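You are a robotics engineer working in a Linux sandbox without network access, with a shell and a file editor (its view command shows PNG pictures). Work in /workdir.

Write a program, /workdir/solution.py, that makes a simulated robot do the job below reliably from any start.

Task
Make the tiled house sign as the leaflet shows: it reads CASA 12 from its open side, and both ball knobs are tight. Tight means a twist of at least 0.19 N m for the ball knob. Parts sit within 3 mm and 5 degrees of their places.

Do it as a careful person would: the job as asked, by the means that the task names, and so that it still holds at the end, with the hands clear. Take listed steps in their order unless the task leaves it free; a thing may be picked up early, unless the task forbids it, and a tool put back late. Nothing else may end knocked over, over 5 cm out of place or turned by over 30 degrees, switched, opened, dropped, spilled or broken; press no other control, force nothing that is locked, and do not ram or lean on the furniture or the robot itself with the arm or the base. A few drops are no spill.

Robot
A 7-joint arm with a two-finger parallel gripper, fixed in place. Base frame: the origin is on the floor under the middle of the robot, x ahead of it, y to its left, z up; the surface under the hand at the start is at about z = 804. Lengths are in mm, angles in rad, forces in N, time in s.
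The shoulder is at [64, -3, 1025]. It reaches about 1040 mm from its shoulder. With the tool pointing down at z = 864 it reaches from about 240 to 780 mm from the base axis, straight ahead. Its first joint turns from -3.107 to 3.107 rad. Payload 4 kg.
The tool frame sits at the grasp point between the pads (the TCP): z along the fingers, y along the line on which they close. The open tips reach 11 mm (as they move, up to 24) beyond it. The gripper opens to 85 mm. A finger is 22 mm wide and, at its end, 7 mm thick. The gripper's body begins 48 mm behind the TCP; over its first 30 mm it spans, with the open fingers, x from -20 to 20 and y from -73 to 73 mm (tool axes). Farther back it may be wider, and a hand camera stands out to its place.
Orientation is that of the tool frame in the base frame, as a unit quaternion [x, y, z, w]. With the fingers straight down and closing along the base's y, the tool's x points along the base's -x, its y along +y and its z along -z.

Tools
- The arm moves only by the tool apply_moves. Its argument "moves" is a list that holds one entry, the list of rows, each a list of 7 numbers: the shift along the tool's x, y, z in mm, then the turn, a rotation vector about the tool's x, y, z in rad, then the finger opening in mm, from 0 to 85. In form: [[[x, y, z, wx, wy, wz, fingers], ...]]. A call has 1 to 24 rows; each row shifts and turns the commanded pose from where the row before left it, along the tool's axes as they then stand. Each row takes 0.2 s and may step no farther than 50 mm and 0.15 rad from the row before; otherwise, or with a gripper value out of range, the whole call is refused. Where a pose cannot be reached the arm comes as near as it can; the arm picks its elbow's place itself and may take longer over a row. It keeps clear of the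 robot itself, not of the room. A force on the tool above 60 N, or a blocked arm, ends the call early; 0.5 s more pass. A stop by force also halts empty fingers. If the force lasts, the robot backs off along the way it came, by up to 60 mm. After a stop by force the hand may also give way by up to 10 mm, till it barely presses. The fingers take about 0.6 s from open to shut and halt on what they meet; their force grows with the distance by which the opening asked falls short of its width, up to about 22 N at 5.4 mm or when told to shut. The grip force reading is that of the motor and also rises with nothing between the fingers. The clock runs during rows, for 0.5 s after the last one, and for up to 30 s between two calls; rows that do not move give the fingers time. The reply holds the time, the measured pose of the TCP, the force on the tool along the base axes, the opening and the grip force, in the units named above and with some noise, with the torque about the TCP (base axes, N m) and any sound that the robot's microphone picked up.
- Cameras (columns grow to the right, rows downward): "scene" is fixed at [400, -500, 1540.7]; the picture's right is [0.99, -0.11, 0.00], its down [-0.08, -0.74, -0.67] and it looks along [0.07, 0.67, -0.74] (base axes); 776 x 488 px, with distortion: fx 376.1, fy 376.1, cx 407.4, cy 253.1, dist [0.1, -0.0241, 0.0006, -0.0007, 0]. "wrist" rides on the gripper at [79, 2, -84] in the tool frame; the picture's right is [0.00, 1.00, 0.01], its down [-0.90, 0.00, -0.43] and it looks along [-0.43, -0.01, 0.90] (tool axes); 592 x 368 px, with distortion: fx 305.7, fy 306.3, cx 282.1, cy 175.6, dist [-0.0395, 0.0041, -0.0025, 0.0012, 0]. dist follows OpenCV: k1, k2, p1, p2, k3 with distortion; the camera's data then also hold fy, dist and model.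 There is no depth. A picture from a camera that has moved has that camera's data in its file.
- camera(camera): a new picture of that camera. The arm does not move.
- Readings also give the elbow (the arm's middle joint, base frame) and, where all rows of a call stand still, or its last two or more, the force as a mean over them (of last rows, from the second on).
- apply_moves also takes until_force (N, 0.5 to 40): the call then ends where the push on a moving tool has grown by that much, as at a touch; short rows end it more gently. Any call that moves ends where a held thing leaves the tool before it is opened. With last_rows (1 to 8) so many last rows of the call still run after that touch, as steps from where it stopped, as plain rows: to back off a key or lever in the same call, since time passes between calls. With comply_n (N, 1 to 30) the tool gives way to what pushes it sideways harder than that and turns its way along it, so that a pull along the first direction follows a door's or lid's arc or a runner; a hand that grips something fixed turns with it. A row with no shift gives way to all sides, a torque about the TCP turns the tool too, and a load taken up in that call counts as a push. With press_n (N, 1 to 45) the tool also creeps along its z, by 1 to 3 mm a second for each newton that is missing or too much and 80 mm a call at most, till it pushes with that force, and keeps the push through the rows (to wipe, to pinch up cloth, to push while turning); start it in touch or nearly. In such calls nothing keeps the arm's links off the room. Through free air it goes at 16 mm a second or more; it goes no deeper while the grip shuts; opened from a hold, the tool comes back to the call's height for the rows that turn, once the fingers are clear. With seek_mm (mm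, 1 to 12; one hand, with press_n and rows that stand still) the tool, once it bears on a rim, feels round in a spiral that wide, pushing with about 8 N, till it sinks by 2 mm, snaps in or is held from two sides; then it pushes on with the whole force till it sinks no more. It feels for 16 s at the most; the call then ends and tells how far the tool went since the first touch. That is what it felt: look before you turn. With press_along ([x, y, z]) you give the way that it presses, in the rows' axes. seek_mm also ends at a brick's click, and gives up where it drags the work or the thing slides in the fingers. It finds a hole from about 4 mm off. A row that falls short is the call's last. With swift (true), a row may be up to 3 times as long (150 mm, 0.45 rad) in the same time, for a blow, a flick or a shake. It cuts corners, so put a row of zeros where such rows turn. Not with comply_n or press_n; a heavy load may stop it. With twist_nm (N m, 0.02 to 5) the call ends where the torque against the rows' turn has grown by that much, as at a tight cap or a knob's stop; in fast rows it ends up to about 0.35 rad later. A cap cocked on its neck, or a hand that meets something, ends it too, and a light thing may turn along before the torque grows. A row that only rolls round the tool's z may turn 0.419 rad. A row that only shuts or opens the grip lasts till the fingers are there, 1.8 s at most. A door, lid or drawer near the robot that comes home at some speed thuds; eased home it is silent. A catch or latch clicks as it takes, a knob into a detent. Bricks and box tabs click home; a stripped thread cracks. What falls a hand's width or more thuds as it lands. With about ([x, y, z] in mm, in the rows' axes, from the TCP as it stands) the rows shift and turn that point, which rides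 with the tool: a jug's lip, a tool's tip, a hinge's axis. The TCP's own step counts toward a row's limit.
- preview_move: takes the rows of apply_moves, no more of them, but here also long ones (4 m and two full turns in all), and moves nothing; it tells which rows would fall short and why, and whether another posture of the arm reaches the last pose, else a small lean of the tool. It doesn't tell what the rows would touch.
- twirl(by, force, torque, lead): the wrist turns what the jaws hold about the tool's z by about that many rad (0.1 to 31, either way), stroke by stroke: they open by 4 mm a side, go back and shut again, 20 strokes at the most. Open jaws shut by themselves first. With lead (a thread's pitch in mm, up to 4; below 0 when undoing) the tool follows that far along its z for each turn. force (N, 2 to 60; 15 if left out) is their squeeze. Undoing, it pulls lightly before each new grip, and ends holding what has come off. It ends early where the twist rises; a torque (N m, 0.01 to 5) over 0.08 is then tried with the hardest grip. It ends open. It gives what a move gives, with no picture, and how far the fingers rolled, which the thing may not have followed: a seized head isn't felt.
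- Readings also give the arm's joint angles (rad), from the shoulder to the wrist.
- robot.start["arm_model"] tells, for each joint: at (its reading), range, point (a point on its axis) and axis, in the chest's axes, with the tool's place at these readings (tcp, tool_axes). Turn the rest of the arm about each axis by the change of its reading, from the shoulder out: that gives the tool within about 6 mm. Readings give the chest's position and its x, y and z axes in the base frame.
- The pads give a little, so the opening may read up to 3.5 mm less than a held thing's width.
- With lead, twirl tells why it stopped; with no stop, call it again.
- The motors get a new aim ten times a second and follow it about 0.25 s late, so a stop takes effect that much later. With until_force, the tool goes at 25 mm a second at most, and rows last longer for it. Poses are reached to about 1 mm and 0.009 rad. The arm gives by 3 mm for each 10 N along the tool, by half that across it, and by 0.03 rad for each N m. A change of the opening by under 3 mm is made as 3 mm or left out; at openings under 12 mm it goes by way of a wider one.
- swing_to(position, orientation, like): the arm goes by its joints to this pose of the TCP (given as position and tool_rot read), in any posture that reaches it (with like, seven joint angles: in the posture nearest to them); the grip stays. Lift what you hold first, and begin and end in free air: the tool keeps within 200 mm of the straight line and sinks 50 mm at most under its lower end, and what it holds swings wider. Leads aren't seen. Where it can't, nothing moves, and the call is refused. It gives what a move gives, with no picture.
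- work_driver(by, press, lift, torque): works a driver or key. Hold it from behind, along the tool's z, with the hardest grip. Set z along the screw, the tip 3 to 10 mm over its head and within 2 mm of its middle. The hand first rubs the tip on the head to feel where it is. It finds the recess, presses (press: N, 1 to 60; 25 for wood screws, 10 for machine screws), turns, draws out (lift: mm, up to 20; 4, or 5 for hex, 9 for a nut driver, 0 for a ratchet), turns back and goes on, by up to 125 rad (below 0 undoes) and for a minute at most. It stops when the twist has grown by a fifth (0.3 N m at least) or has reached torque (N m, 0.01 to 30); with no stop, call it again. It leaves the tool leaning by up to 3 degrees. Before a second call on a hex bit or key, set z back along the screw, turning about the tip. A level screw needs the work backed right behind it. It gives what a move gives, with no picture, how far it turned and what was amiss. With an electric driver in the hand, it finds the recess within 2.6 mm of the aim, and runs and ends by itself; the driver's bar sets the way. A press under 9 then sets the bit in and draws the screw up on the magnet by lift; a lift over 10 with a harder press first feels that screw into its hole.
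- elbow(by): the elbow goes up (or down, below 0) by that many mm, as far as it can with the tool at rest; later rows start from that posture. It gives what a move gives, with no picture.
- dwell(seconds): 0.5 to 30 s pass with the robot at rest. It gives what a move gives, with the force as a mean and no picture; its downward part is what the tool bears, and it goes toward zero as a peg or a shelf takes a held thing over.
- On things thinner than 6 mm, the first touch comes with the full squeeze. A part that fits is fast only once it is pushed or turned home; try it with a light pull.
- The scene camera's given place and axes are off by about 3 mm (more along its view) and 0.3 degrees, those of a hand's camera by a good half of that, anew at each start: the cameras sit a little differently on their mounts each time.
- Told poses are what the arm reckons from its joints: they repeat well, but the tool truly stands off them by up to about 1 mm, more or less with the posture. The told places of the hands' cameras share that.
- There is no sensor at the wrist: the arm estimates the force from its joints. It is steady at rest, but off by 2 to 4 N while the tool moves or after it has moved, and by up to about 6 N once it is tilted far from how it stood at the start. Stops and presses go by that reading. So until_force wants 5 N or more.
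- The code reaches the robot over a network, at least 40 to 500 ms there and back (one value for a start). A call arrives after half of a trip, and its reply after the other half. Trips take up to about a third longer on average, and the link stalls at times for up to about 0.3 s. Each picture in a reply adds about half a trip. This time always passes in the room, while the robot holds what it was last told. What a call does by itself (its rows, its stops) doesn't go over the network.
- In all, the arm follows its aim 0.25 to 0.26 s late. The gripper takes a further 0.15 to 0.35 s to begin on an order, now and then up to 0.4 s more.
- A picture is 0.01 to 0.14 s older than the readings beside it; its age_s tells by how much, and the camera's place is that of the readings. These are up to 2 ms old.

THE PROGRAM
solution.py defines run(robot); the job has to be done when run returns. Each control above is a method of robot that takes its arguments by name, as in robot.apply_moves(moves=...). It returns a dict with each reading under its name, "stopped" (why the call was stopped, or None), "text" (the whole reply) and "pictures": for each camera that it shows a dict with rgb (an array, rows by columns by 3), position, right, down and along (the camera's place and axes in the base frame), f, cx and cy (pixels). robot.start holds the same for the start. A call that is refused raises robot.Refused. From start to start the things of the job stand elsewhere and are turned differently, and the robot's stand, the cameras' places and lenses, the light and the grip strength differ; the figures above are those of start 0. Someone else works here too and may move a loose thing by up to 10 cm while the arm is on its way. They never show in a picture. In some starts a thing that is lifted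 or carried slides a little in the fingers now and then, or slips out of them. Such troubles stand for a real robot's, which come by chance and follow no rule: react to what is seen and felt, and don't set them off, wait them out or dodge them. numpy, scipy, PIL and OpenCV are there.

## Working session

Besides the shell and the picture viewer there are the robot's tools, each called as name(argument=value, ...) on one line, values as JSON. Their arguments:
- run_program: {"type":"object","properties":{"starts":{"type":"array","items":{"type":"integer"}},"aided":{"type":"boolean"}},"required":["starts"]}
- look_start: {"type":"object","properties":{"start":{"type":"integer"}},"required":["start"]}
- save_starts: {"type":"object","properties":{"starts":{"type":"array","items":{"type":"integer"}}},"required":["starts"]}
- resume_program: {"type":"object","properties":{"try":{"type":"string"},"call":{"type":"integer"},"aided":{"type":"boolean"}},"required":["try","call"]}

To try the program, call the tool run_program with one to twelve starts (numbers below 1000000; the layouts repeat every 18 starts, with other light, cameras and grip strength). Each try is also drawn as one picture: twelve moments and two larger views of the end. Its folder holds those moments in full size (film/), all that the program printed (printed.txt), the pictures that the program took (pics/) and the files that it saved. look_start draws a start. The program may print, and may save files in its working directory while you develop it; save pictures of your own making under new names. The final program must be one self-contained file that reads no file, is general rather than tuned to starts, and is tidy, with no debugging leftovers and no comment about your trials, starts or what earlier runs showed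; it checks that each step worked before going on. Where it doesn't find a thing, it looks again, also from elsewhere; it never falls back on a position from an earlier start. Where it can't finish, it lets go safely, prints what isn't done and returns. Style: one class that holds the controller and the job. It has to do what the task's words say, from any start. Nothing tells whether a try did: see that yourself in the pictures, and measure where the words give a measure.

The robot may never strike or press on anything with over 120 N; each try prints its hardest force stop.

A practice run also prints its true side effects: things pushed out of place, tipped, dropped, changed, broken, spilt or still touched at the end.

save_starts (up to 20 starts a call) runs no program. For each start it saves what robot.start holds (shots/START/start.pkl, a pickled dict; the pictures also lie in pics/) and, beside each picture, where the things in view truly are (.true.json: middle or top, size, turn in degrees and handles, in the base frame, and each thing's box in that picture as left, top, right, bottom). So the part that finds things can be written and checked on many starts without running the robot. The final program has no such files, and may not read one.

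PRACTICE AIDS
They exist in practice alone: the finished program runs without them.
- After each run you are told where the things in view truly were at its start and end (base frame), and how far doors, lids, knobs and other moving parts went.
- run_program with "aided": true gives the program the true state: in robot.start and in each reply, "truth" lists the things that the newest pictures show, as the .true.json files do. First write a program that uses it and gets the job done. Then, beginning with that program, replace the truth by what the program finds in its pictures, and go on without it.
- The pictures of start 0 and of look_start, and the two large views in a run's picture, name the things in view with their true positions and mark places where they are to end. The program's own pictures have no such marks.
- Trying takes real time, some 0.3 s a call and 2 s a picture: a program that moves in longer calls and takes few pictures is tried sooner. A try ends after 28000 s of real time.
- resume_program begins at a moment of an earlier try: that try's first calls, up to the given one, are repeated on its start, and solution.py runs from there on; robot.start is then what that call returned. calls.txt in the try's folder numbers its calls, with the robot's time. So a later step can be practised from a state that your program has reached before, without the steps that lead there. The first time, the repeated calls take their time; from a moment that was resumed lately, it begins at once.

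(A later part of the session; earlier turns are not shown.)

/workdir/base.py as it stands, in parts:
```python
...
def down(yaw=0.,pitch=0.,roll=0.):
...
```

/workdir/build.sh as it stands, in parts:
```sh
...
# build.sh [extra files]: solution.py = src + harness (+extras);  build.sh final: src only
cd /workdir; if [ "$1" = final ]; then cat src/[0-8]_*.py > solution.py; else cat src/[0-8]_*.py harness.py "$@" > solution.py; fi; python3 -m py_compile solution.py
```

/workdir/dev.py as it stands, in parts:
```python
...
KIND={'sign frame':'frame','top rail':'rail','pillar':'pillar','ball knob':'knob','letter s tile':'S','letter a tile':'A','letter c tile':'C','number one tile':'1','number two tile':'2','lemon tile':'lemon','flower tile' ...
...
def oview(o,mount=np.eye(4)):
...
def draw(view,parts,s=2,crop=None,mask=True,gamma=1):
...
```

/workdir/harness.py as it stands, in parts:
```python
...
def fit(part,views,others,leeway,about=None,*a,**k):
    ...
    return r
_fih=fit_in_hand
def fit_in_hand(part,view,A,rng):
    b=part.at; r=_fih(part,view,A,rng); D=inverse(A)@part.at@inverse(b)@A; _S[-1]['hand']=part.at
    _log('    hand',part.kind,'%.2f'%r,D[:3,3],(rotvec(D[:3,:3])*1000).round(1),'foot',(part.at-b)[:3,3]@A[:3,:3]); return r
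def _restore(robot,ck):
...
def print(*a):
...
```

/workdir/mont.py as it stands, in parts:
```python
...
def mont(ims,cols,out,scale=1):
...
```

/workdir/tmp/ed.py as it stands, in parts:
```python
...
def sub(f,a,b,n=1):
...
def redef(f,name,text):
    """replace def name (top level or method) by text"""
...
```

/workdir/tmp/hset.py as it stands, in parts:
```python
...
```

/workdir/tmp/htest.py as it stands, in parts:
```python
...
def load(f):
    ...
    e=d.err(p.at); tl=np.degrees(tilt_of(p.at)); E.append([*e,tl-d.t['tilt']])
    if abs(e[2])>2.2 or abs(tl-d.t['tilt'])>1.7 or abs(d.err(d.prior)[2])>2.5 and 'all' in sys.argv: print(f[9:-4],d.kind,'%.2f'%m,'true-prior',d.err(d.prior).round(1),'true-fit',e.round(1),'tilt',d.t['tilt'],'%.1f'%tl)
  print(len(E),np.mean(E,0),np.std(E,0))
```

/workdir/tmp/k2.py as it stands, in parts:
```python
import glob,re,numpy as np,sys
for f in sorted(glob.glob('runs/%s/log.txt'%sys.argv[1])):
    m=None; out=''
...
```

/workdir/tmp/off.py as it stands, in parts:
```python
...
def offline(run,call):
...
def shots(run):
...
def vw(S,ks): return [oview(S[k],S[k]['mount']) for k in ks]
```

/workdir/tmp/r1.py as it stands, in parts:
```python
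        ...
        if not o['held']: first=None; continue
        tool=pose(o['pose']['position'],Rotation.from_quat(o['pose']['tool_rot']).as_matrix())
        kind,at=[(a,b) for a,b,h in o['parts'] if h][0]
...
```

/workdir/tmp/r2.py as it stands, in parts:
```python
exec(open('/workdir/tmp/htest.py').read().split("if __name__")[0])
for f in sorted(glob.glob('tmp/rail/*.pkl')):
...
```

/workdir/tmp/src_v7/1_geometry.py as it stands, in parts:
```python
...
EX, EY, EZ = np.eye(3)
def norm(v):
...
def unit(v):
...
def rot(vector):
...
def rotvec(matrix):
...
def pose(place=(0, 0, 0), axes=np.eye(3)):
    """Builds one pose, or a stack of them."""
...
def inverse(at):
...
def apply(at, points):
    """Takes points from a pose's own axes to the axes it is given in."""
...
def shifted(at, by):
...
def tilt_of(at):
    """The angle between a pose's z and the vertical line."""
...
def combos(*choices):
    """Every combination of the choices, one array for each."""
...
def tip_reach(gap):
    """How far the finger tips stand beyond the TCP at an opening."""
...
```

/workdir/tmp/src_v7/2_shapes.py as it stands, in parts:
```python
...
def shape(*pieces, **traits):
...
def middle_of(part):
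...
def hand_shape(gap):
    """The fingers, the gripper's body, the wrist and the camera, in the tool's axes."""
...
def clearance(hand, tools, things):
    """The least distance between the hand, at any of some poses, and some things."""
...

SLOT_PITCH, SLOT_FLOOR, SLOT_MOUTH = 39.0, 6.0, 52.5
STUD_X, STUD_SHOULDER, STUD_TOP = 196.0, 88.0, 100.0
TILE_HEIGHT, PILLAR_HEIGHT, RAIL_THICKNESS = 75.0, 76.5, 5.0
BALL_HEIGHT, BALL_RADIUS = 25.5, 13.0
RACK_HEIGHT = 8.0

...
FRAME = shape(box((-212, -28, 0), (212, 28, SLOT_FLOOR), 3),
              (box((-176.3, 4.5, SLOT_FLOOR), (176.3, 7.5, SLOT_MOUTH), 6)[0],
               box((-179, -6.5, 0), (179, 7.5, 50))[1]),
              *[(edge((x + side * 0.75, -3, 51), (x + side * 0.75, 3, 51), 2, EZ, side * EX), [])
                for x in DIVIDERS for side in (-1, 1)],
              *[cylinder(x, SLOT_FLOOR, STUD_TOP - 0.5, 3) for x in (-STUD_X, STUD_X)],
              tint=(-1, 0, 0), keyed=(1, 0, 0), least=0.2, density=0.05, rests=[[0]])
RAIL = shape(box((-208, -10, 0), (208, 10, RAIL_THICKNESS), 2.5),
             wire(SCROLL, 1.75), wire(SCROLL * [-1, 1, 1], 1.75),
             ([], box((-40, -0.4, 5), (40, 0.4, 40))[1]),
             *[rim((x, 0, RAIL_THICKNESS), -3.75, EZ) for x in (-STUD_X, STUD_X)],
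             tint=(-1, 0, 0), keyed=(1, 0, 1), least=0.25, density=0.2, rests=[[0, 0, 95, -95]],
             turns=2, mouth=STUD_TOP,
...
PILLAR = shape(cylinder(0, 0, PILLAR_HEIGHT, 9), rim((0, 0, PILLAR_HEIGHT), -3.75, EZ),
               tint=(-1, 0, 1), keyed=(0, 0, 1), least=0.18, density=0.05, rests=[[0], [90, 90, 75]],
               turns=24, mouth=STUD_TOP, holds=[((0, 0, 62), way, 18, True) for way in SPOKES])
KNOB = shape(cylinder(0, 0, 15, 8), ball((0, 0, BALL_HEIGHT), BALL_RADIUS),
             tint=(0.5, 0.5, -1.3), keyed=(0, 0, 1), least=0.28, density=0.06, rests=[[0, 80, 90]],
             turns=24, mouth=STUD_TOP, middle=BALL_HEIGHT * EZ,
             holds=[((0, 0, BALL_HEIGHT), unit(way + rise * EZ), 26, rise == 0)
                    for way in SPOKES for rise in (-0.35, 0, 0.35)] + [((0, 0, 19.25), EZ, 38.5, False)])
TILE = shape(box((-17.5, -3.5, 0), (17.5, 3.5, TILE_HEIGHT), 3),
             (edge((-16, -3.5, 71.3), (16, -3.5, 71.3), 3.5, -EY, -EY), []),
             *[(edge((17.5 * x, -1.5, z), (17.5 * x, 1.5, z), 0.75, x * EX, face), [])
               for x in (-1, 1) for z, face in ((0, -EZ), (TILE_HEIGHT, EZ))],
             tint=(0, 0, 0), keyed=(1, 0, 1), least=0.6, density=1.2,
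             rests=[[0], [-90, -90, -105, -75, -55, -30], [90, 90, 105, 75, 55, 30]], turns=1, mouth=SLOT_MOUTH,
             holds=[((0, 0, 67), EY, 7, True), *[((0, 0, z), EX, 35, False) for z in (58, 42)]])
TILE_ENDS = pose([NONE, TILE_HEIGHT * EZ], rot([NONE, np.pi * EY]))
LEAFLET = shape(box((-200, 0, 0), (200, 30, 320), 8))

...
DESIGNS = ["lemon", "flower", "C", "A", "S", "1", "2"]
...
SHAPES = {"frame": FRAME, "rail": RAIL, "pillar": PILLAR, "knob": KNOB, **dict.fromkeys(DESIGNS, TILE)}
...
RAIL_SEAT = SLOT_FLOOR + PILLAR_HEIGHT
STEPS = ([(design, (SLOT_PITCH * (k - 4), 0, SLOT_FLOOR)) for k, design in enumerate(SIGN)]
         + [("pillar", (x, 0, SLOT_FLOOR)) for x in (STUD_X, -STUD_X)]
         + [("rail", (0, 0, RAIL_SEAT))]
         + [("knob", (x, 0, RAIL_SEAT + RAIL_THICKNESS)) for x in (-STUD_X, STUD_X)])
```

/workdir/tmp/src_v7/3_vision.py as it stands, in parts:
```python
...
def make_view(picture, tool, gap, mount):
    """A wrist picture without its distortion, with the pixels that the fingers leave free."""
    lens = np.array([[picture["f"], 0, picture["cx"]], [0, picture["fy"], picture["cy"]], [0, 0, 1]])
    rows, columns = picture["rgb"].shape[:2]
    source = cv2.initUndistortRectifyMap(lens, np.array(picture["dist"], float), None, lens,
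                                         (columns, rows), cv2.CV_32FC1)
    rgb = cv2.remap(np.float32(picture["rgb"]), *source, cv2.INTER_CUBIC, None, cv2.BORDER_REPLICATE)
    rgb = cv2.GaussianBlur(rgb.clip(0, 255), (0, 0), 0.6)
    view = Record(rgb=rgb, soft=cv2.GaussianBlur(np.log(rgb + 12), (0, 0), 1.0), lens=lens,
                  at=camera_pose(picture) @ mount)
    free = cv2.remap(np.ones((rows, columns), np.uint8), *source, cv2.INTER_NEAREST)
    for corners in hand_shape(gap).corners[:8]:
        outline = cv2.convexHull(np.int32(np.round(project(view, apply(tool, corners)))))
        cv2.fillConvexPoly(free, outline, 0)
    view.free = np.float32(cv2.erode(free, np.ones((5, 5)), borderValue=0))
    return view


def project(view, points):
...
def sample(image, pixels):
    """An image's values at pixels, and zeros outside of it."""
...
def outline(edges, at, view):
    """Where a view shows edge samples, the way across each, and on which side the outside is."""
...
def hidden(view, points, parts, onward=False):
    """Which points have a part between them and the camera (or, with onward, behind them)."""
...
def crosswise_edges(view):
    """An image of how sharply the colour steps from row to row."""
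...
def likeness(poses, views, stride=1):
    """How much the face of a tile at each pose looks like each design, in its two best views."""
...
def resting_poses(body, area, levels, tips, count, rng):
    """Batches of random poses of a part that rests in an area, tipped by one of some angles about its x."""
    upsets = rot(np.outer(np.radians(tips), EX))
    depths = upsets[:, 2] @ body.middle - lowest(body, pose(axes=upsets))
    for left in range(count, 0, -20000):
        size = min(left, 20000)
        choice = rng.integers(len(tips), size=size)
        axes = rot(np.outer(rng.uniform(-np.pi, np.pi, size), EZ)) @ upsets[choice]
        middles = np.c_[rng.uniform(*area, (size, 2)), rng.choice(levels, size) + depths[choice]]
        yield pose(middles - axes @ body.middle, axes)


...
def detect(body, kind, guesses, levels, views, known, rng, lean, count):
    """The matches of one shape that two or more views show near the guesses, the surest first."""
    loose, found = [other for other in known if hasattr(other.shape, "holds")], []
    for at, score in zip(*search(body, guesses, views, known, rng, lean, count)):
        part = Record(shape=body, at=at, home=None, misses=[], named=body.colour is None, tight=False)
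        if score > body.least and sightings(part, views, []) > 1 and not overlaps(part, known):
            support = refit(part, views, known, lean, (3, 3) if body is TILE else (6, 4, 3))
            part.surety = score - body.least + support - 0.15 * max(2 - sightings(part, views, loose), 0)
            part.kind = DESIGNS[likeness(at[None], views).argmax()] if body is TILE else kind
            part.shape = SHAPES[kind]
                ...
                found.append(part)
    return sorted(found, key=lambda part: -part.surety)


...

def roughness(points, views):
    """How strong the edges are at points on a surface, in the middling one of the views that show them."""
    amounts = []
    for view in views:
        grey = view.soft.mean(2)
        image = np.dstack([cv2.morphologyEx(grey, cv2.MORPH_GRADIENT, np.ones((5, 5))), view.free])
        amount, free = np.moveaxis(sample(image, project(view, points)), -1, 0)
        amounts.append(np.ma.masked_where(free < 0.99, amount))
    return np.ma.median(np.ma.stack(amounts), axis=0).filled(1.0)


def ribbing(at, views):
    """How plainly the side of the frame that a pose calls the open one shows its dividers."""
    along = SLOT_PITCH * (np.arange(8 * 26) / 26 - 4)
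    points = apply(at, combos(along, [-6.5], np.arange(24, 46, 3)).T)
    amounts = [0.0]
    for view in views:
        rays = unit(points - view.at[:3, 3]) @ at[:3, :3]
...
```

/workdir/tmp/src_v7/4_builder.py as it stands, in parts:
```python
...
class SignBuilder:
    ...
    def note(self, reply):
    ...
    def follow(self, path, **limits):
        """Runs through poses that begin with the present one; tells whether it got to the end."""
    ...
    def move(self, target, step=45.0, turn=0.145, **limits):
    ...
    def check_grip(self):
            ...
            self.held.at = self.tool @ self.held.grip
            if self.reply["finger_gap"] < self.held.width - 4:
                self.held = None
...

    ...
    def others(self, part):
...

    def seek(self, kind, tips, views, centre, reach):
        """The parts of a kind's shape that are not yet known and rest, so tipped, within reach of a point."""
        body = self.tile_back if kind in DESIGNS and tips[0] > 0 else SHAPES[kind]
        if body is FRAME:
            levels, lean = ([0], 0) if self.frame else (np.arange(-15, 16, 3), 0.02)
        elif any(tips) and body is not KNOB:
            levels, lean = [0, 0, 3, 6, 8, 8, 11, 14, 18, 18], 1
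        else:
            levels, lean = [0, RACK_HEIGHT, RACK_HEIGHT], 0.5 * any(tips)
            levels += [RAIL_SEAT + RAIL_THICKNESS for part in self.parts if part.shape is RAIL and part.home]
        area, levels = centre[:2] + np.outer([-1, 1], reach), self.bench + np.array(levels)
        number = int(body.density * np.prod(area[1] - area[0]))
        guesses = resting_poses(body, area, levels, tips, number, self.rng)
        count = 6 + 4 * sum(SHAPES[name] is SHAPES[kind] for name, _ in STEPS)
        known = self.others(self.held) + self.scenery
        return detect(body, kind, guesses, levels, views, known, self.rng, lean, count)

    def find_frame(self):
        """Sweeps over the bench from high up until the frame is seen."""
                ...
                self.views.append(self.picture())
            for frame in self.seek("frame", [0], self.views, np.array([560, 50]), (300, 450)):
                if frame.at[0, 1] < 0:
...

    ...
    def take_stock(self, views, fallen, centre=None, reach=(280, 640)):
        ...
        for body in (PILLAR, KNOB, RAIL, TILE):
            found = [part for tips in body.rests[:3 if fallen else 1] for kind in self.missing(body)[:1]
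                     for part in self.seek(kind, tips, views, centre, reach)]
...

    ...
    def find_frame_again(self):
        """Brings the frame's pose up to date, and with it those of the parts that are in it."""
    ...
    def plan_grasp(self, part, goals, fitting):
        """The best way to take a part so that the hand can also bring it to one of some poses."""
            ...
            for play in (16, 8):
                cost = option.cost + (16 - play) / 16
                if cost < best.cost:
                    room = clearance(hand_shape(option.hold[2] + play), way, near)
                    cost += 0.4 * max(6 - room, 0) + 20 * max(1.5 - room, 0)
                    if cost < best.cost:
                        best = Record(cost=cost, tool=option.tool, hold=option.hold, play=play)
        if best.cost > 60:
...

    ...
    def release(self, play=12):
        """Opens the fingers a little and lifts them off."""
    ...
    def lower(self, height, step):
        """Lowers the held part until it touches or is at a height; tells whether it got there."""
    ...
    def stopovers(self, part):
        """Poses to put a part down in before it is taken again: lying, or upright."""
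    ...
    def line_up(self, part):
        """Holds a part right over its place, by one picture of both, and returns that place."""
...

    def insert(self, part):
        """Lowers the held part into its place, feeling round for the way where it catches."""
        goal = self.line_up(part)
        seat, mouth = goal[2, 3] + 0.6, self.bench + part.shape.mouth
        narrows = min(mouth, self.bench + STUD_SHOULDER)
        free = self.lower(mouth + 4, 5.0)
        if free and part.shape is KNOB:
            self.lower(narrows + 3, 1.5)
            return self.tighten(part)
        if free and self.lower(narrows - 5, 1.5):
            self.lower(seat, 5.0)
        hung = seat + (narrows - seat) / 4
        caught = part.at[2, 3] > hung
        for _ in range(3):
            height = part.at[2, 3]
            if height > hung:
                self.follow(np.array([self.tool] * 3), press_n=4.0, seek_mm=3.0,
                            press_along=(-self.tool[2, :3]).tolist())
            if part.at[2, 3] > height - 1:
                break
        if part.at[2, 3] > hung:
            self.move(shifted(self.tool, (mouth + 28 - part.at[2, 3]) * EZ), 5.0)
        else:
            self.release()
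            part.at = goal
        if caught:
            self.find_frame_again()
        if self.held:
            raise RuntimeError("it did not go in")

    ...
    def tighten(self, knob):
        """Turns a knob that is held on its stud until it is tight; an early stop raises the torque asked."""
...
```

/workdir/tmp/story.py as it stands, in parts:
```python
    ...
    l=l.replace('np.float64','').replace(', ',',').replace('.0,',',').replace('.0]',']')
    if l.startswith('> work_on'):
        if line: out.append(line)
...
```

```bash
cd /workdir && cat > tmp/e1.py <<'E'
exec(open('tmp/ed.py').read())
redef(V,'fit_in_hand','''
def slid(part, views, pinch, rng):
    """A held part's pose after sinking and pivoting between the pads, by its edges along the closing line."""
    line = outline(part.shape.edges, part.at, views[0])
    edges = part.shape.edges[line.facing & (np.abs(line.across @ pinch[:3, 1]) < 0.65)
                             & ~hidden(views[0], line.points, [part])]
    image = np.mean([crosswise_edges(view) for view in views], 0)
    slips = np.outer(np.r_[0, rng.uniform(-25, 9, 7999)], np.eye(6)[2])
    for spread in (6, 1.5, 0.5, 0.25):
        noise = rng.normal(size=slips.shape) * [1, 0, 1, 0, 0.03, 0]
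        slips += noise * spread * (np.arange(len(slips)) % 40 / 40)[:, None] ** 2
        poses = pinch @ pose(slips[:, :3], rot(slips[:, 3:])) @ inverse(pinch) @ part.at
        points = outline(edges, poses, views[0]).points
        x, z, pivot = slips[:, ::2].T
        doubt = np.log1p(np.c_[x, np.maximum(z, 0) / 2, z / 2, pivot / 0.03] ** 2) @ [0.06, 0.03, 0.02, 0.06]
        best = np.argsort(doubt - sample(image, project(views[0], points)).sum(1) / (len(edges) + 1))[:200]
        slips = np.repeat(slips[best], 40, axis=0)
    return poses[best[0]]


def fit_in_hand(part, views, pinch, rng):
    """Moves a held part onto its pictures; the pinch's y is the closing line and its z is upward.

    A slide counts only if the rest of the outline bears it out.  The rail's ends are out of sight.
    """
    views = [Record(**{**vars(view), "at": views[-1].at}) for view in views]
    places = [part.at] if part.shape is RAIL else [slid(part, views, pinch, rng), part.at]
    trials = [Record(shape=part.shape, at=at) for at in places]
    leeway = [0.02, 0.3, 0.02, 0.01, 0.0003, 0.004]
    supports = [fit(trial, views, [], leeway, pinch, (4, 3)) for trial in trials]
    part.at = trials[0 if supports[0] > supports[-1] - 0.1 else -1].at
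''')
redef(B,'insert','''
    def insert(self, part):
        """Lowers the held part into its place, feeling round for the way where it catches."""
        goal = self.line_up(part)
        seat, mouth = goal[2, 3] + 0.6, self.bench + part.shape.mouth
        narrows = min(mouth, self.bench + STUD_SHOULDER)
        if self.lower(mouth + 4, 5.0) and self.lower(narrows - 5, 1.5):
            self.lower(seat, 5.0)
        hung = mouth - 2.5 if part.shape is KNOB else seat + (narrows - seat) / 4
        caught = part.at[2, 3] > hung
        for _ in range(3):
            height = part.at[2, 3]
            if height > hung:
                self.follow(np.array([self.tool] * 3), press_n=4.0, seek_mm=3.0,
                            press_along=(-self.tool[2, :3]).tolist())
            if part.at[2, 3] > height - 1:
                break
        if part.at[2, 3] > hung:
            self.move(shifted(self.tool, (mouth + 28 - part.at[2, 3]) * EZ), 5.0)
        elif part.shape is KNOB:
            self.tighten(part)
        else:
            self.release()
            part.at = goal
        if caught:
            self.find_frame_again()
        if self.held:
            raise RuntimeError("it did not go in")
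''')
sub('harness.py',"'%.2f'%r,D[:3,3],(rotvec(D[:3,:3])*1000).round(1),'foot'","'0.00',D[:3,3],(rotvec(D[:3,:3])*1000).round(1),'foot'")
sub('tmp/htest.py',"'%.2f'%m,","")
E
python3 tmp/e1.py; python3 tmp/hset.py '02[56]_*'; ls tmp/hand | wc -l; timeout 570 python3 tmp/htest.py all
```

```text
289
015_start7_025 C true-prior [-0.6 -0.5 -5.2] true-fit [-1.9 -0.7  0.2] tilt 3 2.5
022_start13_043 C true-prior [  0.3   0.3 -18.6] true-fit [-0.4  0.1  0.4] tilt 1 0.2
022_start13_048 A true-prior [-0.2 -0.4 -3.3] true-fit [ 0.8 -0.1 -3.6] tilt 0 0.0
022_start13_058 A true-prior [-0.3  0.5 -0.4] true-fit [-0.   0.8 -2.3] tilt 0 0.6
022_start1_023 C true-prior [-0.1 -0.5 -2.5] true-fit [-0.4 -0.5  0.4] tilt 1 0.7
022_start1_033 S true-prior [ 0.6 -0.3 -3. ] true-fit [-0.6 -0.5  1.3] tilt 0 0.8
022_start1_038 A true-prior [ 0.5 -0.1 -2.4] true-fit [-1.  -0.1  2.3] tilt 0 0.6
022_start1_053 2 true-prior [ 3.1 -0.6  6.1] true-fit [-1.8 -0.5  1.7] tilt 0 0.7
022_start1_083 knob true-prior [-0.9 -0.2 -0.2] true-fit [-0.7  0.  -0.6] tilt 2 0.2
022_start1_095 knob true-prior [ 0.7 -0.1  0.3] true-fit [ 0.5 -0.2  0.5] tilt 3 0.6
022_start2_018 lemon true-prior [-0.2 -0.5 -5.7] true-fit [-0.1 -0.3 -0.8] tilt 0 0.7
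022_start2_028 A true-prior [-0.5 -0.2 -4.1] true-fit [-0.3 -0.1  0.1] tilt 0 1.1
022_start2_038 A true-prior [ 0.4  0.  -2.6] true-fit [-0.1  0.   0.1] tilt 0 0.8
022_start2_046 flower true-prior [  0.4   0.3 -10.2] true-fit [-0.1  0.7 -0.5] tilt 1 0.9
022_start2_061 lemon true-prior [ 0.1 -0.3 -6. ] true-fit [-0.8 -0.3  0. ] tilt 1 0.7
022_start2_097 knob true-prior [-0.8 -0.2 -0.9] true-fit [-0.8  0.  -2. ] tilt 4 0.7
022_start2_109 knob true-prior [ 0.4 -0.6 -1.6] true-fit [ 0.2 -0.5 -2.6] tilt 0 0.1
022_start3_094 knob true-prior [ 1.3 -0.1  0.3] true-fit [ 1.3 -0.2  0.2] tilt 2 0.2
022_start3_099 knob true-prior [-0.4  0.   0.1] true-fit [-0.5 -0.1 -1.4] tilt 2 0.3
022_start5_078 rail true-prior [-1.2 -1.1  0.3] true-fit [-1.2 -0.3  0.3] tilt 3 1.2
022_start5_089 knob true-prior [-0.5 -0.  -0.7] true-fit [-0.5 -0.4 -2.8] tilt 3 0.3
022_start5_101 knob true-prior [-1.1  0.8 -0.9] true-fit [-1.   0.7 -1.2] tilt 3 0.1
022_start6_046 C true-prior [-1.9  0.   8.7] true-fit [-1.4 -0.2  1.8] tilt 1 0.3
025_start10_038 A true-prior [ 0.9 -0.1 -3.3] true-fit [ 0.2 -0.  -0.5] tilt 1 0.2
025_start10_048 A true-prior [  0.8   0.6 -16.3] true-fit [-0.2  0.3  1.5] tilt 2 1.2
025_start10_096 knob true-prior [ 0.4 -1.1 -1.7] true-fit [ 0.5 -0.7 -0.7] tilt 4 1.0
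025_start11_083 knob true-prior [ 0.  -0.8 -0.1] true-fit [-0.2 -0.8 -0.1] tilt 2 0.2
025_start11_095 knob true-prior [-1.2  0.2 -0.6] true-fit [-1.3 -0.2 -0.4] tilt 3 0.4
025_start4_086 knob true-prior [ 1.4 -0.  -1.2] true-fit [ 0.7 -0.1 -1.1] tilt 3 0.4
025_start4_106 knob true-prior [-0.1 -0.5 -1.6] true-fit [ 0.4 -0.8 -2.4] tilt 1 0.7
025_start6_087 knob true-prior [0.6 0.2 0.2] true-fit [0.5 0.2 0.3] tilt 2 0.2
025_start6_100 knob true-prior [0.4 0.2 0.3] true-fit [ 0.6  0.2 -0.3] tilt 90 87.4
025_start6_105 knob true-prior [-0.3 -0.   0.6] true-fit [-0.4 -0.4  0.4] tilt 4 0.5
025_start7_086 knob true-prior [ 0.6 -0.1  0.7] true-fit [ 0.1 -0.1  0.4] tilt 4 0.6
025_start7_098 knob true-prior [-1.3 -0.2 -0.2] true-fit [-1.3 -0.4 -2. ] tilt 3 0.1
025_start8_089 knob true-prior [-0.6 -1.4  0.9] true-fit [-1.  -1.4 -0.5] tilt 3 0.3
026_start12_043 flower true-prior [ 0.3  0.  -3.5] true-fit [-0.4 -0.1 -0.4] tilt 1 0.5
026_start12_095 knob true-prior [ 0.6  0.4 -0.2] true-fit [0.8 0.4 9.4] tilt 1 0.4
026_start12_102 knob true-prior [ 0.   0.3 -0.3] true-fit [ 0.  -0.2  1.2] tilt 3 1.0
026_start14_102 knob true-prior [ 1.1  0.6 -0.7] true-fit [ 1.1  0.6 -0.2] tilt 4 0.3
026_start15_095 knob true-prior [ 1.4  0.  -0.6] true-fit [ 1.4  0.  -1. ] tilt 4 0.7
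026_start18_091 knob true-prior [ 0.1  0.5 -2. ] true-fit [ 0.4  0.4 -2.4] tilt 2 1.1
026_start18_098 knob true-prior [ 1.5 -0.7 -1.2] true-fit [ 1.6 -0.5 -1.6] tilt 3 0.7
026_start18_103 knob true-prior [ 0.2 -0.1 -1.5] true-fit [ 0.3 -0.3 -3.2] tilt 1 0.6
026_start24_109 knob true-prior [ 0.  -0.5 -0.1] true-fit [-0.3 -0.6 -0.8] tilt 4 0.5
026_start27_033 S true-prior [ -1.5   0.4 -10.8] true-fit [-2.4  0.6  0.4] tilt 2 1.4
026_start27_092 knob true-prior [0.5 0.2 0.6] true-fit [ 0.4 -0.3  1.3] tilt 4 0.8
026_start27_097 knob true-prior [ 0.6  2.3 -2. ] true-fit [ 1.1  2.5 -2.4] tilt 1 0.4
289 [-0.22 -0.04 -0.03 -0.04] [0.84 0.61 1.15 0.96]
```

```bash
cd /workdir && cat > tmp/h3.py <<'E'
exec(open('/workdir/tmp/htest.py').read().split("if __name__")[0])
ims=[]
for n in sys.argv[1:]:
    d=load('tmp/hand/%s.pkl'%n); views=[Record(**{**vars(v),'at':d.views[-1].at}) for v in d.views]
    p=Record(shape=d.shape,at=d.prior,kind=d.kind)
    for at in (slid(p,views,d.pinch,np.random.default_rng(0)),d.prior):
        q=Record(shape=d.shape,at=at); print(n,fit(q,views,[],[0.02, 0.3, 0.02, 0.01, 0.0003, 0.004],d.pinch,(4,3)))
        ims+=[draw(v,[q],3,crop=(middle_of(p),300,380),mask=False) for v in views]
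mont(ims,4,'tmp/m.png')
E
python3 tmp/h3.py 026_start12_095 026_start18_103
```

```text
026_start12_095 0.2921887735792534
026_start12_095 0.33784081382016273
026_start18_103 0.7807717310376351
026_start18_103 0.3467063250249095
```

View /workdir/tmp/m.png

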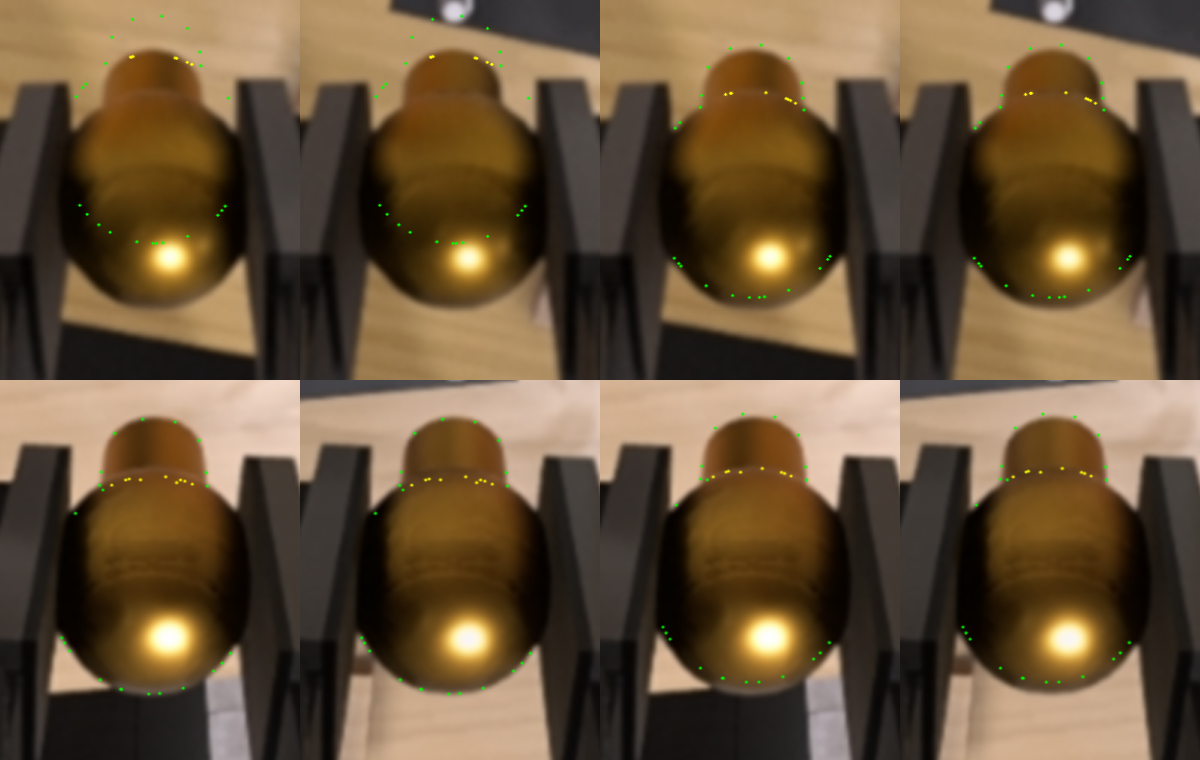

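```bash
cd /workdir && python3 - <<'E'
exec(open('tmp/ed.py').read())
sub(V,"trials[0 if supports[0] > supports[-1] - 0.1 else -1].at","trials[0 if supports[0] > max(supports[-1] - 0.1, 0.42) else -1].at")
E
cat tmp/t3.py; cat tmp/ftest.py; cat tmp/crop.py; python3 - <<'E'
import pickle
S=pickle.load(open('/workdir/runs/027_start28/shots.pkl','rb'))
print([t for t in S[75]['truth'] if t.get('tilt',0)>30 and 'tile' in t['name']])
E
```

```text
__name__='x'; exec(open('/workdir/tmp/ftest.py').read())
b=offline('024_start9',291); S=shots('024_start9'); b.parts=[p for p in b.parts if p.at[1,3]>-150 or p.home]
for ks in ([57,58,59],range(57,64)):
  V=vw(S,ks)
  for kind,tips in [('lemon',t) for t in TILE.rests]+[('pillar',t) for t in PILLAR.rests]+[('knob',KNOB.rests[0])]:
    t=time.time(); F=b.seek(kind,tips,V,np.array([590,-220]),(160,160)); print('  ',kind,tips[0],'%ds'%(time.time()-t),*sh(F))
exec(open('/workdir/tmp/off.py').read())
import re
src=open('src/3_vision.py').read(); a=src.index('def detect'); exec(src[a:src.index('def fit_in_hand')].replace('> 0.55','> 0.3').replace('candidates.append(part)','candidates.append(part); part.score=score; part.support=support'))
def sh(F): return ['%s %.2f+%.2f %s t%d'%(p.kind,p.score,p.support,middle_of(p).round().astype(int),np.degrees(tilt_of(p.at))) for p in F[:2]]
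if __name__=='__main__':
  for run in sys.argv[1:]:
    ck=pickle.load(open('runs/%s/ck.pkl'%run,'rb')); b=offline(run,min(ck)); S=shots(run); V=[oview(o,b.mount) for o in S[5:15]]; del S
    print(run,b.missing())
    for kind,tips in [('lemon',t) for t in TILE.rests]+[('pillar',t) for t in PILLAR.rests]+[('knob',KNOB.rests[0]),('rail',RAIL.rests[0])]:
        t=time.time(); F=b.seek(kind,tips,V,apply(b.site,(0,-110,0)),(280,640)); print('  ',kind,tips[0],'%ds'%(time.time()-t),*sh(F))
exec(open('/workdir/tmp/off.py').read())
# crop.py cols run:pics:x,y,z ...
ims=[]; C={}
for a in sys.argv[2:]:
    run,ks,c=a.split(':'); S=C.get(run) or shots(run); C={run:S}; c=np.array(eval(c),float)
    for k in eval('[%s]'%ks):
        v=oview(S[k],S[k]['mount']); im=draw(v,[],2,(c,300,300),False,.8); cv2.putText(im,str(k),(5,15),0,.5,(0,255,0),1); ims.append(im)
mont(ims,int(sys.argv[1]),'tmp/m.png')
[{'name': 'letter a tile', 'centre': [414.0, 288.0, 822.0], 'size': [35.0, 7.0, 75.0], 'yaw': -97.0, 'tilt': 90, 'foot_top_z': [804.0, 839.0]}, {'name': 'lemon tile', 'centre': [455.0, 302.0, 822.0], 'size': [35.0, 7.0, 75.0], 'yaw': -90.0, 'tilt': 90, 'foot_top_z': [804.0, 839.0]}, {'name': 'letter c tile', 'centre': [480.0, -134.0, 808.0], 'size': [35.0, 7.0, 75.0], 'yaw': 86.0, 'tilt': 90, 'foot_top_z': [804.0, 811.0]}]
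```

```bash
cd /workdir && cat > tmp/fset.py <<'E'
# collect fallen-part cases -> tmp/fall/*.pkl
exec(open('/workdir/tmp/off.py').read())
os.makedirs('tmp/fall',exist_ok=True); ims=[]
for r in sorted(glob.glob('runs/'+sys.argv[1])):
    run=r[5:]; S=shots(run); ck=pickle.load(open(r+'/ck.pkl','rb')); cases=[]
    for k,o in enumerate(S):
        if o['held']: continue
        for t in o['truth'] or []:
            if t['name'] not in KIND or t.get('tilt',0)<15 or 'knob' in t['name'] or k<16: continue
            c=[c for c in cases if c['t']['name']==t['name'] and norm(np.subtract(c['t']['centre'],t['centre']))<2.5]
            if not c: cases.append(dict(t=t,ks=[])); c=cases[-1:]
            c[0]['ks'].append(k)
    for c in cases:
        ks=[k for k in c['ks'] if k<c['ks'][0]+8]; P=np.array(c['t']['centre']); V=vw(S,ks)
        good=[v for v in V if sample(v.free,project(v,P[None]))[0]>.5]
        if len(good)<3 or P[2]<700: continue
        name='%s_%03d_%s'%(run,ks[0],KIND[c['t']['name']])
        pickle.dump(dict(run=run,call=min(ck),t=c['t'],shots=[S[k] for k in ks]),open('tmp/fall/%s.pkl'%name,'wb'))
        v=min(good,key=lambda v:norm(v.at[:3,3]-P)); im=draw(v,[],1,(P,150,150),False,.8); cv2.putText(im,name[9:],(2,12),0,.4,(0,0,255),1); ims.append(im)
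print(len(ims)); mont(ims,8,'tmp/m.png')
E
python3 tmp/fset.py '027_*'
```

```text
23
```

View /workdir/tmp/m.png

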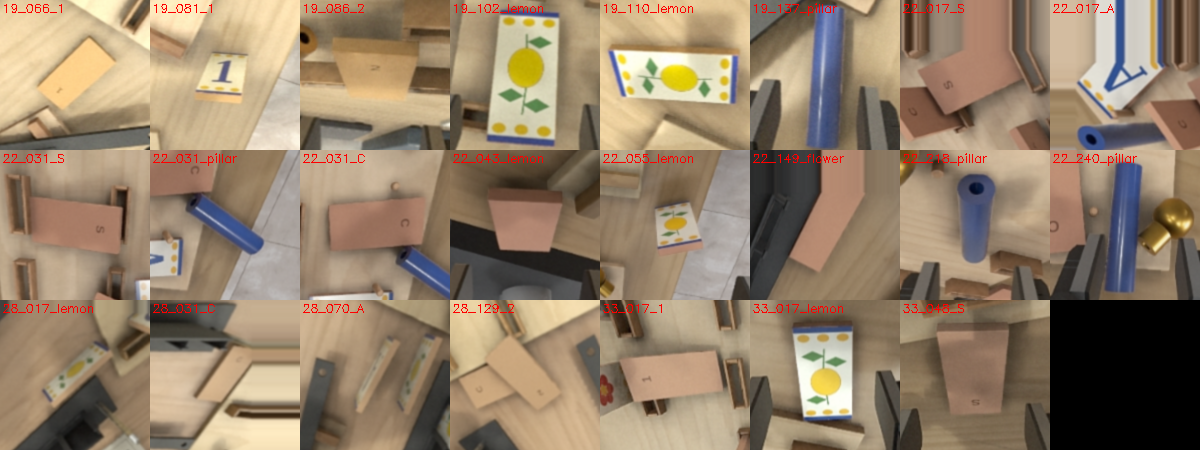

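```bash
cd /workdir && cat > tmp/l1.py <<'E'
exec(open('/workdir/tmp/off.py').read())
import re
R=[]
for r in sorted(glob.glob('runs/02[568]_*')):
    S=shots(r[5:]); kind=None; last=None; stage=None; L=open(r+'/log.txt').read().split('\n')
    for l in L:
        if l.startswith('> work_on'): kind=l.split()[2]; home=eval(l[l.index('('):l.index(')')+1])
        if l.startswith(('> find ','> pick')): stage=l.split()[1]
        if ' PIC ' in l: last=int(l.split()[2])
        if l.startswith('> still_there') and l.split()[2] in DESIGNS:
            v=vw(S,[last])[0]; P=[a for k,a,h in S[min(last+1,len(S)-1) if stage=='find' else last]['parts'] if k==kind]
            if not P: continue
            a=min(P,key=lambda a:norm(project(v,apply(a,TILE.middle))-[282,176]))
            sc=likeness(a@TILE_ENDS,[v]); cos=unit(apply(a,TILE.middle)-v.at[:3,3])@a[:3,1]
            fr=[a for k,a,h in S[last]['parts'] if k=='frame'][0]
            R.append((stage if norm(apply(fr,home)-a[:3,3])>10 else 'home',cos,sc[0,DESIGNS.index(kind)],sc[0].max(),sc[1].max(),kind,r[5:],last))
for st in ('find','pick','home'):
    A=np.array([x[1:5] for x in R if x[0]==st]); print(st,len(A),np.percentile(A,[0,2,10,50,100],axis=0).T)
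    print([(round(float(x[1]),2),round(float(x[2]),2),*x[5:]) for x in sorted(R,key=lambda x:x[2]) if x[0]==st and 0<x[3] and x[2]<.6][:12])
for kind in DESIGNS: print(kind,np.percentile([x[2]-x[4] for x in R if x[0]=='find' and x[5]==kind],[0,10,50]))
E
python3 tmp/l1.py
```

```text
find 163 [[0.38 0.43 0.47 0.49 0.51]
 [0.67 0.73 0.82 0.89 0.95]
 [0.67 0.73 0.82 0.89 0.95]
 [0.19 0.24 0.32 0.51 0.93]]
[]
pick 162 [[-0.03 -0.02 -0.02  0.    0.03]
 [ 0.    0.    0.    0.    0.  ]
 [ 0.    0.    0.    0.    0.  ]
 [ 0.    0.    0.    0.    0.  ]]
[]
home 161 [[0.44 0.45 0.49 0.49 0.51]
 [0.62 0.66 0.72 0.77 0.87]
 [0.62 0.66 0.72 0.77 0.87]
 [0.24 0.29 0.31 0.51 0.84]]
[]
lemon [0.21 0.23 0.33]
flower [0.01 0.02 0.06]
C [0.4  0.43 0.49]
A [0.3  0.41 0.5 ]
S [0.09 0.14 0.18]
1 [0.04 0.08 0.14]
2 [0.37 0.39 0.45]
```

```bash
cd /workdir && cat > tmp/e2.py <<'E'
exec(open('tmp/ed.py').read())
sub(V,'''    view.free = np.float32(cv2.erode(free, np.ones((5, 5)), borderValue=0))
''','''    view.free = np.float32(cv2.erode(free, np.ones((5, 5)), borderValue=0))
    view.rough = cv2.morphologyEx(view.soft.mean(2), cv2.MORPH_GRADIENT, np.ones((5, 5)))
''')
redef(V,'roughness','''
def roughness(points, views):
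    """How strong the edges are at points on a surface, in the middling one of the views that show them."""
    amounts = np.sort([np.where(sample(view.free, pixels) > 0.99, sample(view.rough, pixels), np.inf)
                       for view in views for pixels in [project(view, points)]], axis=0)
    middling = (np.isfinite(amounts).sum(0) - 1) // 2
    return np.minimum(np.take_along_axis(amounts, middling[None], 0)[0], 1.0)


def clutter(tool, gap, bench, views):
    """How plainly the views show the edge of a rack or of a holder where the finger tips would come down."""
    across = np.outer([-1, 1], gap / 2 + np.array([0, 4, 8])).ravel()
    tips = apply(tool, combos(np.linspace(-11, 11, 7), across, [tip_reach(gap)]).T)
    points = np.vstack([tips[tips[:, 2] < level + 2] * [1, 1, 0] + level * EZ
                        for level in (bench + RACK_HEIGHT, bench + HOLDER_TOP)])
    return roughness(points, views).max(initial=0.0)
''')
sub(S,"RACK_HEIGHT = 8.0","RACK_HEIGHT, HOLDER_TOP = 8.0, 22.0")
E
python3 tmp/e2.py; cat > tmp/c1.py <<'E'
exec(open('/workdir/tmp/off.py').read())
os.makedirs('tmp/kn',exist_ok=True)
for r in sorted(glob.glob('runs/02[568]_*')):
    S=shots(r[5:]); pics=[]; stage=None; L=open(r+'/log.txt').read().split('\n')
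    for i,l in enumerate(L):
        if l.startswith('> work_on'): pics=[]; stage=None; call=int(l.split()[-1]); home=eval(l[l.index('('):l.index(')')+1])
        if l.startswith('> stand_up knob'): stage=1
        if ' PIC ' in l:
            k=int(l.split()[2])
            if stage==1:
                stage=2; stop=[x for x in L[i:i+9] if 'until_force\': 6' in x]
                dz=S[k]['pose']['position'][2]-float(stop[-1].split('} [')[1].split(']')[0].split()[-1]) if stop else 0
                pickle.dump(dict(run=r[5:],call=call,home=home,close=[S[j] for j in pics],aim=S[k],dz=dz),open('tmp/kn/%s_%03d.pkl'%(r[5:],k),'wb'))
            pics.append(k)
E
python3 tmp/c1.py; cat > tmp/c2.py <<'E'
exec(open('/workdir/tmp/off.py').read())
out=[]
for f in sorted(glob.glob('tmp/kn/*.pkl')):
    d=pickle.load(open(f,'rb')); o=d['aim']['pose']; tool=shifted(pose(o['position'],Rotation.from_quat(o['tool_rot']).as_matrix()),-36*EZ)
    V=[oview(o,o['mount']) for o in d['close']]; bench=[a for k,a,h in d['aim']['parts'] if k=='frame'][0][2,3]
    out.append('%s dz%.0f c%.2f'%(f[9:-4].replace('start',''),d['dz'],clutter(tool,o['finger_gap'],bench,V)))
print('; '.join(out))
E
python3 tmp/c2.py
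```

```text
5_10_094 dz35 c0.43; 5_10_106 dz36 c0.27; 5_11_081 dz36 c0.23; 5_11_093 dz36 c0.32; 5_4_084 dz36 c0.21; 5_4_099 dz36 c0.35; 5_6_085 dz36 c0.14; 5_6_098 dz36 c0.18; 5_6_103 dz36 c0.26; 5_7_084 dz36 c0.43; 5_7_096 dz36 c0.29; 5_8_087 dz36 c0.09; 5_8_099 dz36 c0.22; 6_12_088 dz35 c0.29; 6_12_100 dz37 c0.12; 6_14_088 dz37 c0.25; 6_14_100 dz36 c0.29; 6_15_081 dz36 c0.21; 6_15_093 dz33 c0.47; 6_18_084 dz36 c0.10; 6_18_096 dz36 c0.09; 6_24_107 dz37 c0.27; 6_24_119 dz37 c0.44; 6_24_124 dz36 c0.13; 6_27_090 dz36 c0.38; 6_27_102 dz34 c0.43; 8_2024_094 dz0 c0.13; 8_2024_101 dz34 c0.37; 8_2024_113 dz35 c0.18; 8_31337_087 dz34 c0.35; 8_31337_099 dz30 c0.78; 8_31337_102 dz32 c0.78; 8_31337_109 dz36 c0.18; 8_54321_091 dz36 c0.18; 8_54321_103 dz31 c0.37; 8_54321_106 dz36 c0.29; 8_777_084 dz35 c0.36; 8_777_096 dz36 c0.40; 8_999001_100 dz35 c0.25; 8_999001_112 dz37 c0.13
```

```bash
cd /workdir && cat > tmp/c3.py <<'E'
exec(open('/workdir/tmp/off.py').read())
ims=[]
for n in sys.argv[1:]:
    a,b,c=n.split('_'); d=pickle.load(open('tmp/kn/02%s_start%s_%s.pkl'%(a,b,c),'rb')); o=d['aim']['pose']; tool=shifted(pose(o['position'],Rotation.from_quat(o['tool_rot']).as_matrix()),-36*EZ)
    V=[oview(o,o['mount']) for o in d['close']]; bench=[a for k,a,h in d['aim']['parts'] if k=='frame'][0][2,3]; gap=o['finger_gap']
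    c0=apply(tool,(0,0,tip_reach(gap))); g=np.arange(-50,50,.5); P=np.dstack([*np.meshgrid(c0[0]+g,c0[1]-g),np.full((200,200),bench+22)])
    for im in [sample(v.rgb,project(v,P))[...,::-1] for v in V]+[np.dstack([roughness(P,V)*400]*3)]:
        im=np.uint8(im.clip(0,255)).copy()
        for s in (-1,1):
            q=apply(tool,[(x,s*y,tip_reach(gap)) for x,y in ((-11,gap/2),(11,gap/2),(11,gap/2+7.5),(-11,gap/2+7.5))])-c0
            cv2.polylines(im,[np.int32(q[:,:2]*[2,-2]+100)],True,(0,255,0))
        cv2.putText(im,n,(2,12),0,.4,(0,0,255),1); ims.append(im)
mont(ims,6,'tmp/m.png')
E
python3 tmp/c3.py 8_54321_103 8_54321_106 8_31337_099 5_10_094 5_7_084 6_15_093 6_24_119 8_777_096
```

```text
(no output)
```

View /workdir/tmp/m.png

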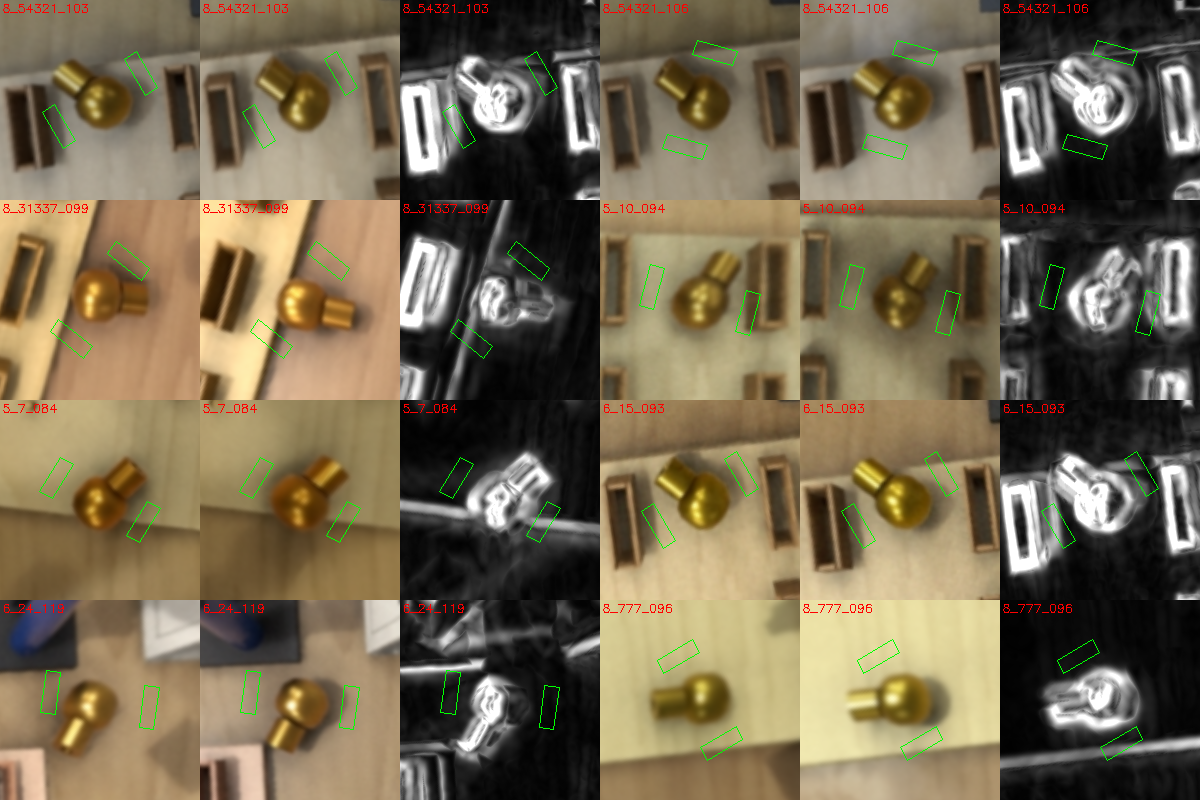

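```bash
cd /workdir && cat > tmp/e3.py <<'E'
exec(open('tmp/ed.py').read())
redef(V,'clutter','''
def clutter(tool, gap, bench, views):
    """How plainly the views show the edge of a rack or of a holder where the fingers would come down."""
    x, side, out = combos(np.linspace(-11, 11, 7), (-1, 1), np.linspace(1, 14, 5))
    ends = apply(tool, np.c_[x, side * (gap / 2 + out), tip_reach(gap) - 7 * (out > 8)])
    points = np.vstack([ends[ends[:, 2] < level - 1] * [1, 1, 0] + level * EZ
                        for level in (bench + RACK_HEIGHT, bench + HOLDER_TOP)])
    return roughness(points, views).max(initial=0.0)
''')
sub(B,'''                    cost += 0.4 * max(6 - room, 0) + 20 * max(1.5 - room, 0)
''','''                    cost += 0.4 * max(6 - room, 0) + 20 * max(1.5 - room, 0)
                    cost += 8 * max(clutter(option.tool, gap, self.bench, self.closeups) - 0.4, 0)
''')
sub(B,'''                cost = option.cost + (16 - play) / 16
''','''                cost, gap = option.cost + (16 - play) / 16, option.hold[2] + play
''')
sub(B,"clearance(hand_shape(option.hold[2] + play), way, near)","clearance(hand_shape(gap), way, near)")
# rests as rotation vectors
sub(S,'''SLOT_PITCH, SLOT_FLOOR''','''def tipped(*degrees, about=EX):
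    return np.outer(np.radians(degrees), about)


SLOT_PITCH, SLOT_FLOOR''')
sub(S,"rests=[[0]])","rests=[tipped(0)])")
sub(S,"rests=[[0, 0, 95, -95]],","rests=[tipped(0, 0, 95, -95)],")
sub(S,"rests=[[0], [90, 90, 75]],","rests=[tipped(0), tipped(90, 90, 75)],")
sub(S,"rests=[[0, 80, 90]],","rests=[tipped(0, 80, 90)],")
sub(S,'''rests=[[0], [-90, -90, -105, -75, -55, -30], [90, 90, 105, 75, 55, 30]], turns=1, mouth=SLOT_MOUTH,
             holds=[((0, 0, 67), EY, 7, True), *[''','''rests=[tipped(0), tipped(-90, -90, -105, -75, -55, -30, -130),
                    tipped(90, 90, 105, 75, 55, 30), tipped(90, -90, about=EY)], turns=1, mouth=SLOT_MOUTH,
             holds=[((0, 0, 67), EY, 7, True), ((0, 0, 12), EY, 7, False),
                    *[''')
sub(S,"LEAFLET =","TILE_STAMP = combos((-2, 0, 2), [3.5], (59, 61, 63)).T\nLEAFLET =")
sub(V,'''rests in an area, tipped by one of some angles about its x."""
    upsets = rot(np.outer(np.radians(tips), EX))''','''rests in an area, tipped by one of some rotation vectors."""
    upsets = rot(tips)''')
sub(V,"misses=[], named=body.colour is None, tight=False)","misses=[], tight=False,\n                      named=not (lean and kind in DESIGNS))")
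redef(B,'seek','''
    def seek(self, kind, tips, views, centre, reach):
        """The parts of a kind's shape that are not yet known and rest, so tipped, within reach of a point."""
        body = self.tile_back if kind in DESIGNS and tips[0, 0] > 0 else SHAPES[kind]
        if body is FRAME:
            levels, lean = ([0], 0) if self.frame else (np.arange(-15, 16, 3), 0.02)
        elif tips.any() and body is not KNOB:
            levels, lean = [0, 0, 3, 6, 8, 8, 11, 14, 18, 18], 1
        else:
            levels, lean = [0, RACK_HEIGHT, RACK_HEIGHT], 0.5 * tips.any()
            levels += [RAIL_SEAT + RAIL_THICKNESS for part in self.parts if part.shape is RAIL and part.home]
        area, levels = centre[:2] + np.outer([-1, 1], reach), self.bench + np.array(levels)
        number = int(body.density * np.prod(area[1] - area[0]))
        guesses = resting_poses(body, area, levels, tips, number, self.rng)
        count = 6 + 4 * sum(SHAPES[name] is SHAPES[kind] for name, _ in STEPS)
        known = self.others(self.held) + self.scenery
        return detect(body, kind, guesses, levels, views, known, self.rng, lean, count)
''')
sub(B,'self.seek("frame", [0], ','self.seek("frame", tipped(0), ',2)
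sub(B,"body.rests[:3 if fallen else 1]","body.rests[:None if fallen else 1]")
E
python3 tmp/e3.py; cat > tmp/c4.py <<'E'
exec(open('/workdir/tmp/off.py').read())
ims=[]; RV={}
for f in sorted(glob.glob('tmp/kn/*.pkl')):
    d=pickle.load(open(f,'rb')); b=offline(d['run'],d['call']); V=b.closeups=b.views=[oview(o,o['mount']) for o in d['close']]; o=d['aim']['pose']
    old=shifted(pose(o['position'],Rotation.from_quat(o['tool_rot']).as_matrix()),-36*EZ); b.note(d['close'][-1]['pose'])
    at=min([a for k,a,h in d['aim']['parts'] if k=='knob'],key=lambda a:norm((a-old)[:3,3])); p=min([p for p in b.parts if p.kind=='knob'],key=lambda p:norm((p.at-at)[:3,3])); p.at=at; p.home=d['home']
    t=time.time(); plan=b.plan_grasp(p,b.stopovers(p)[:48],False); t=time.time()-t
    c0=middle_of(p); g=np.arange(-50,50,2/3); P=np.dstack([*np.meshgrid(c0[0]+g,c0[1]-g),np.full((150,150),b.bench+22)])
    im=np.uint8(np.mean([sample(v.rgb,project(v,P))[...,::-1] for v in V[:2]],0).clip(0,255)).copy()
    for tool,gap,col in ((old,o['finger_gap'],(0,0,255)),(plan.tool,plan.hold[2]+plan.play,(0,255,0))):
      for s in (-1,1):
        q=apply(tool,[(x,s*y,tip_reach(gap)) for x,y in ((-11,gap/2),(11,gap/2),(8,gap/2+13.5),(-8,gap/2+13.5))])-c0
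        cv2.polylines(im,[np.int32(q[:,:2]*[1.5,-1.5]+75)],True,col)
    cv2.putText(im,f[9:-4].replace('start','')+' %.1f'%plan.cost,(2,12),0,.4,(255,0,0),1); cv2.putText(im,'t%.0f d%.1f %.0fs'%(np.degrees(tilt_of(plan.tool)),tip_reach(26)-apply(inverse(plan.tool),c0)[2],t),(2,145),0,.4,(255,0,0),1); ims.append(im)
mont(ims,8,'tmp/m.png')
E
python3 tmp/c4.py
```

```text
(no output)
```

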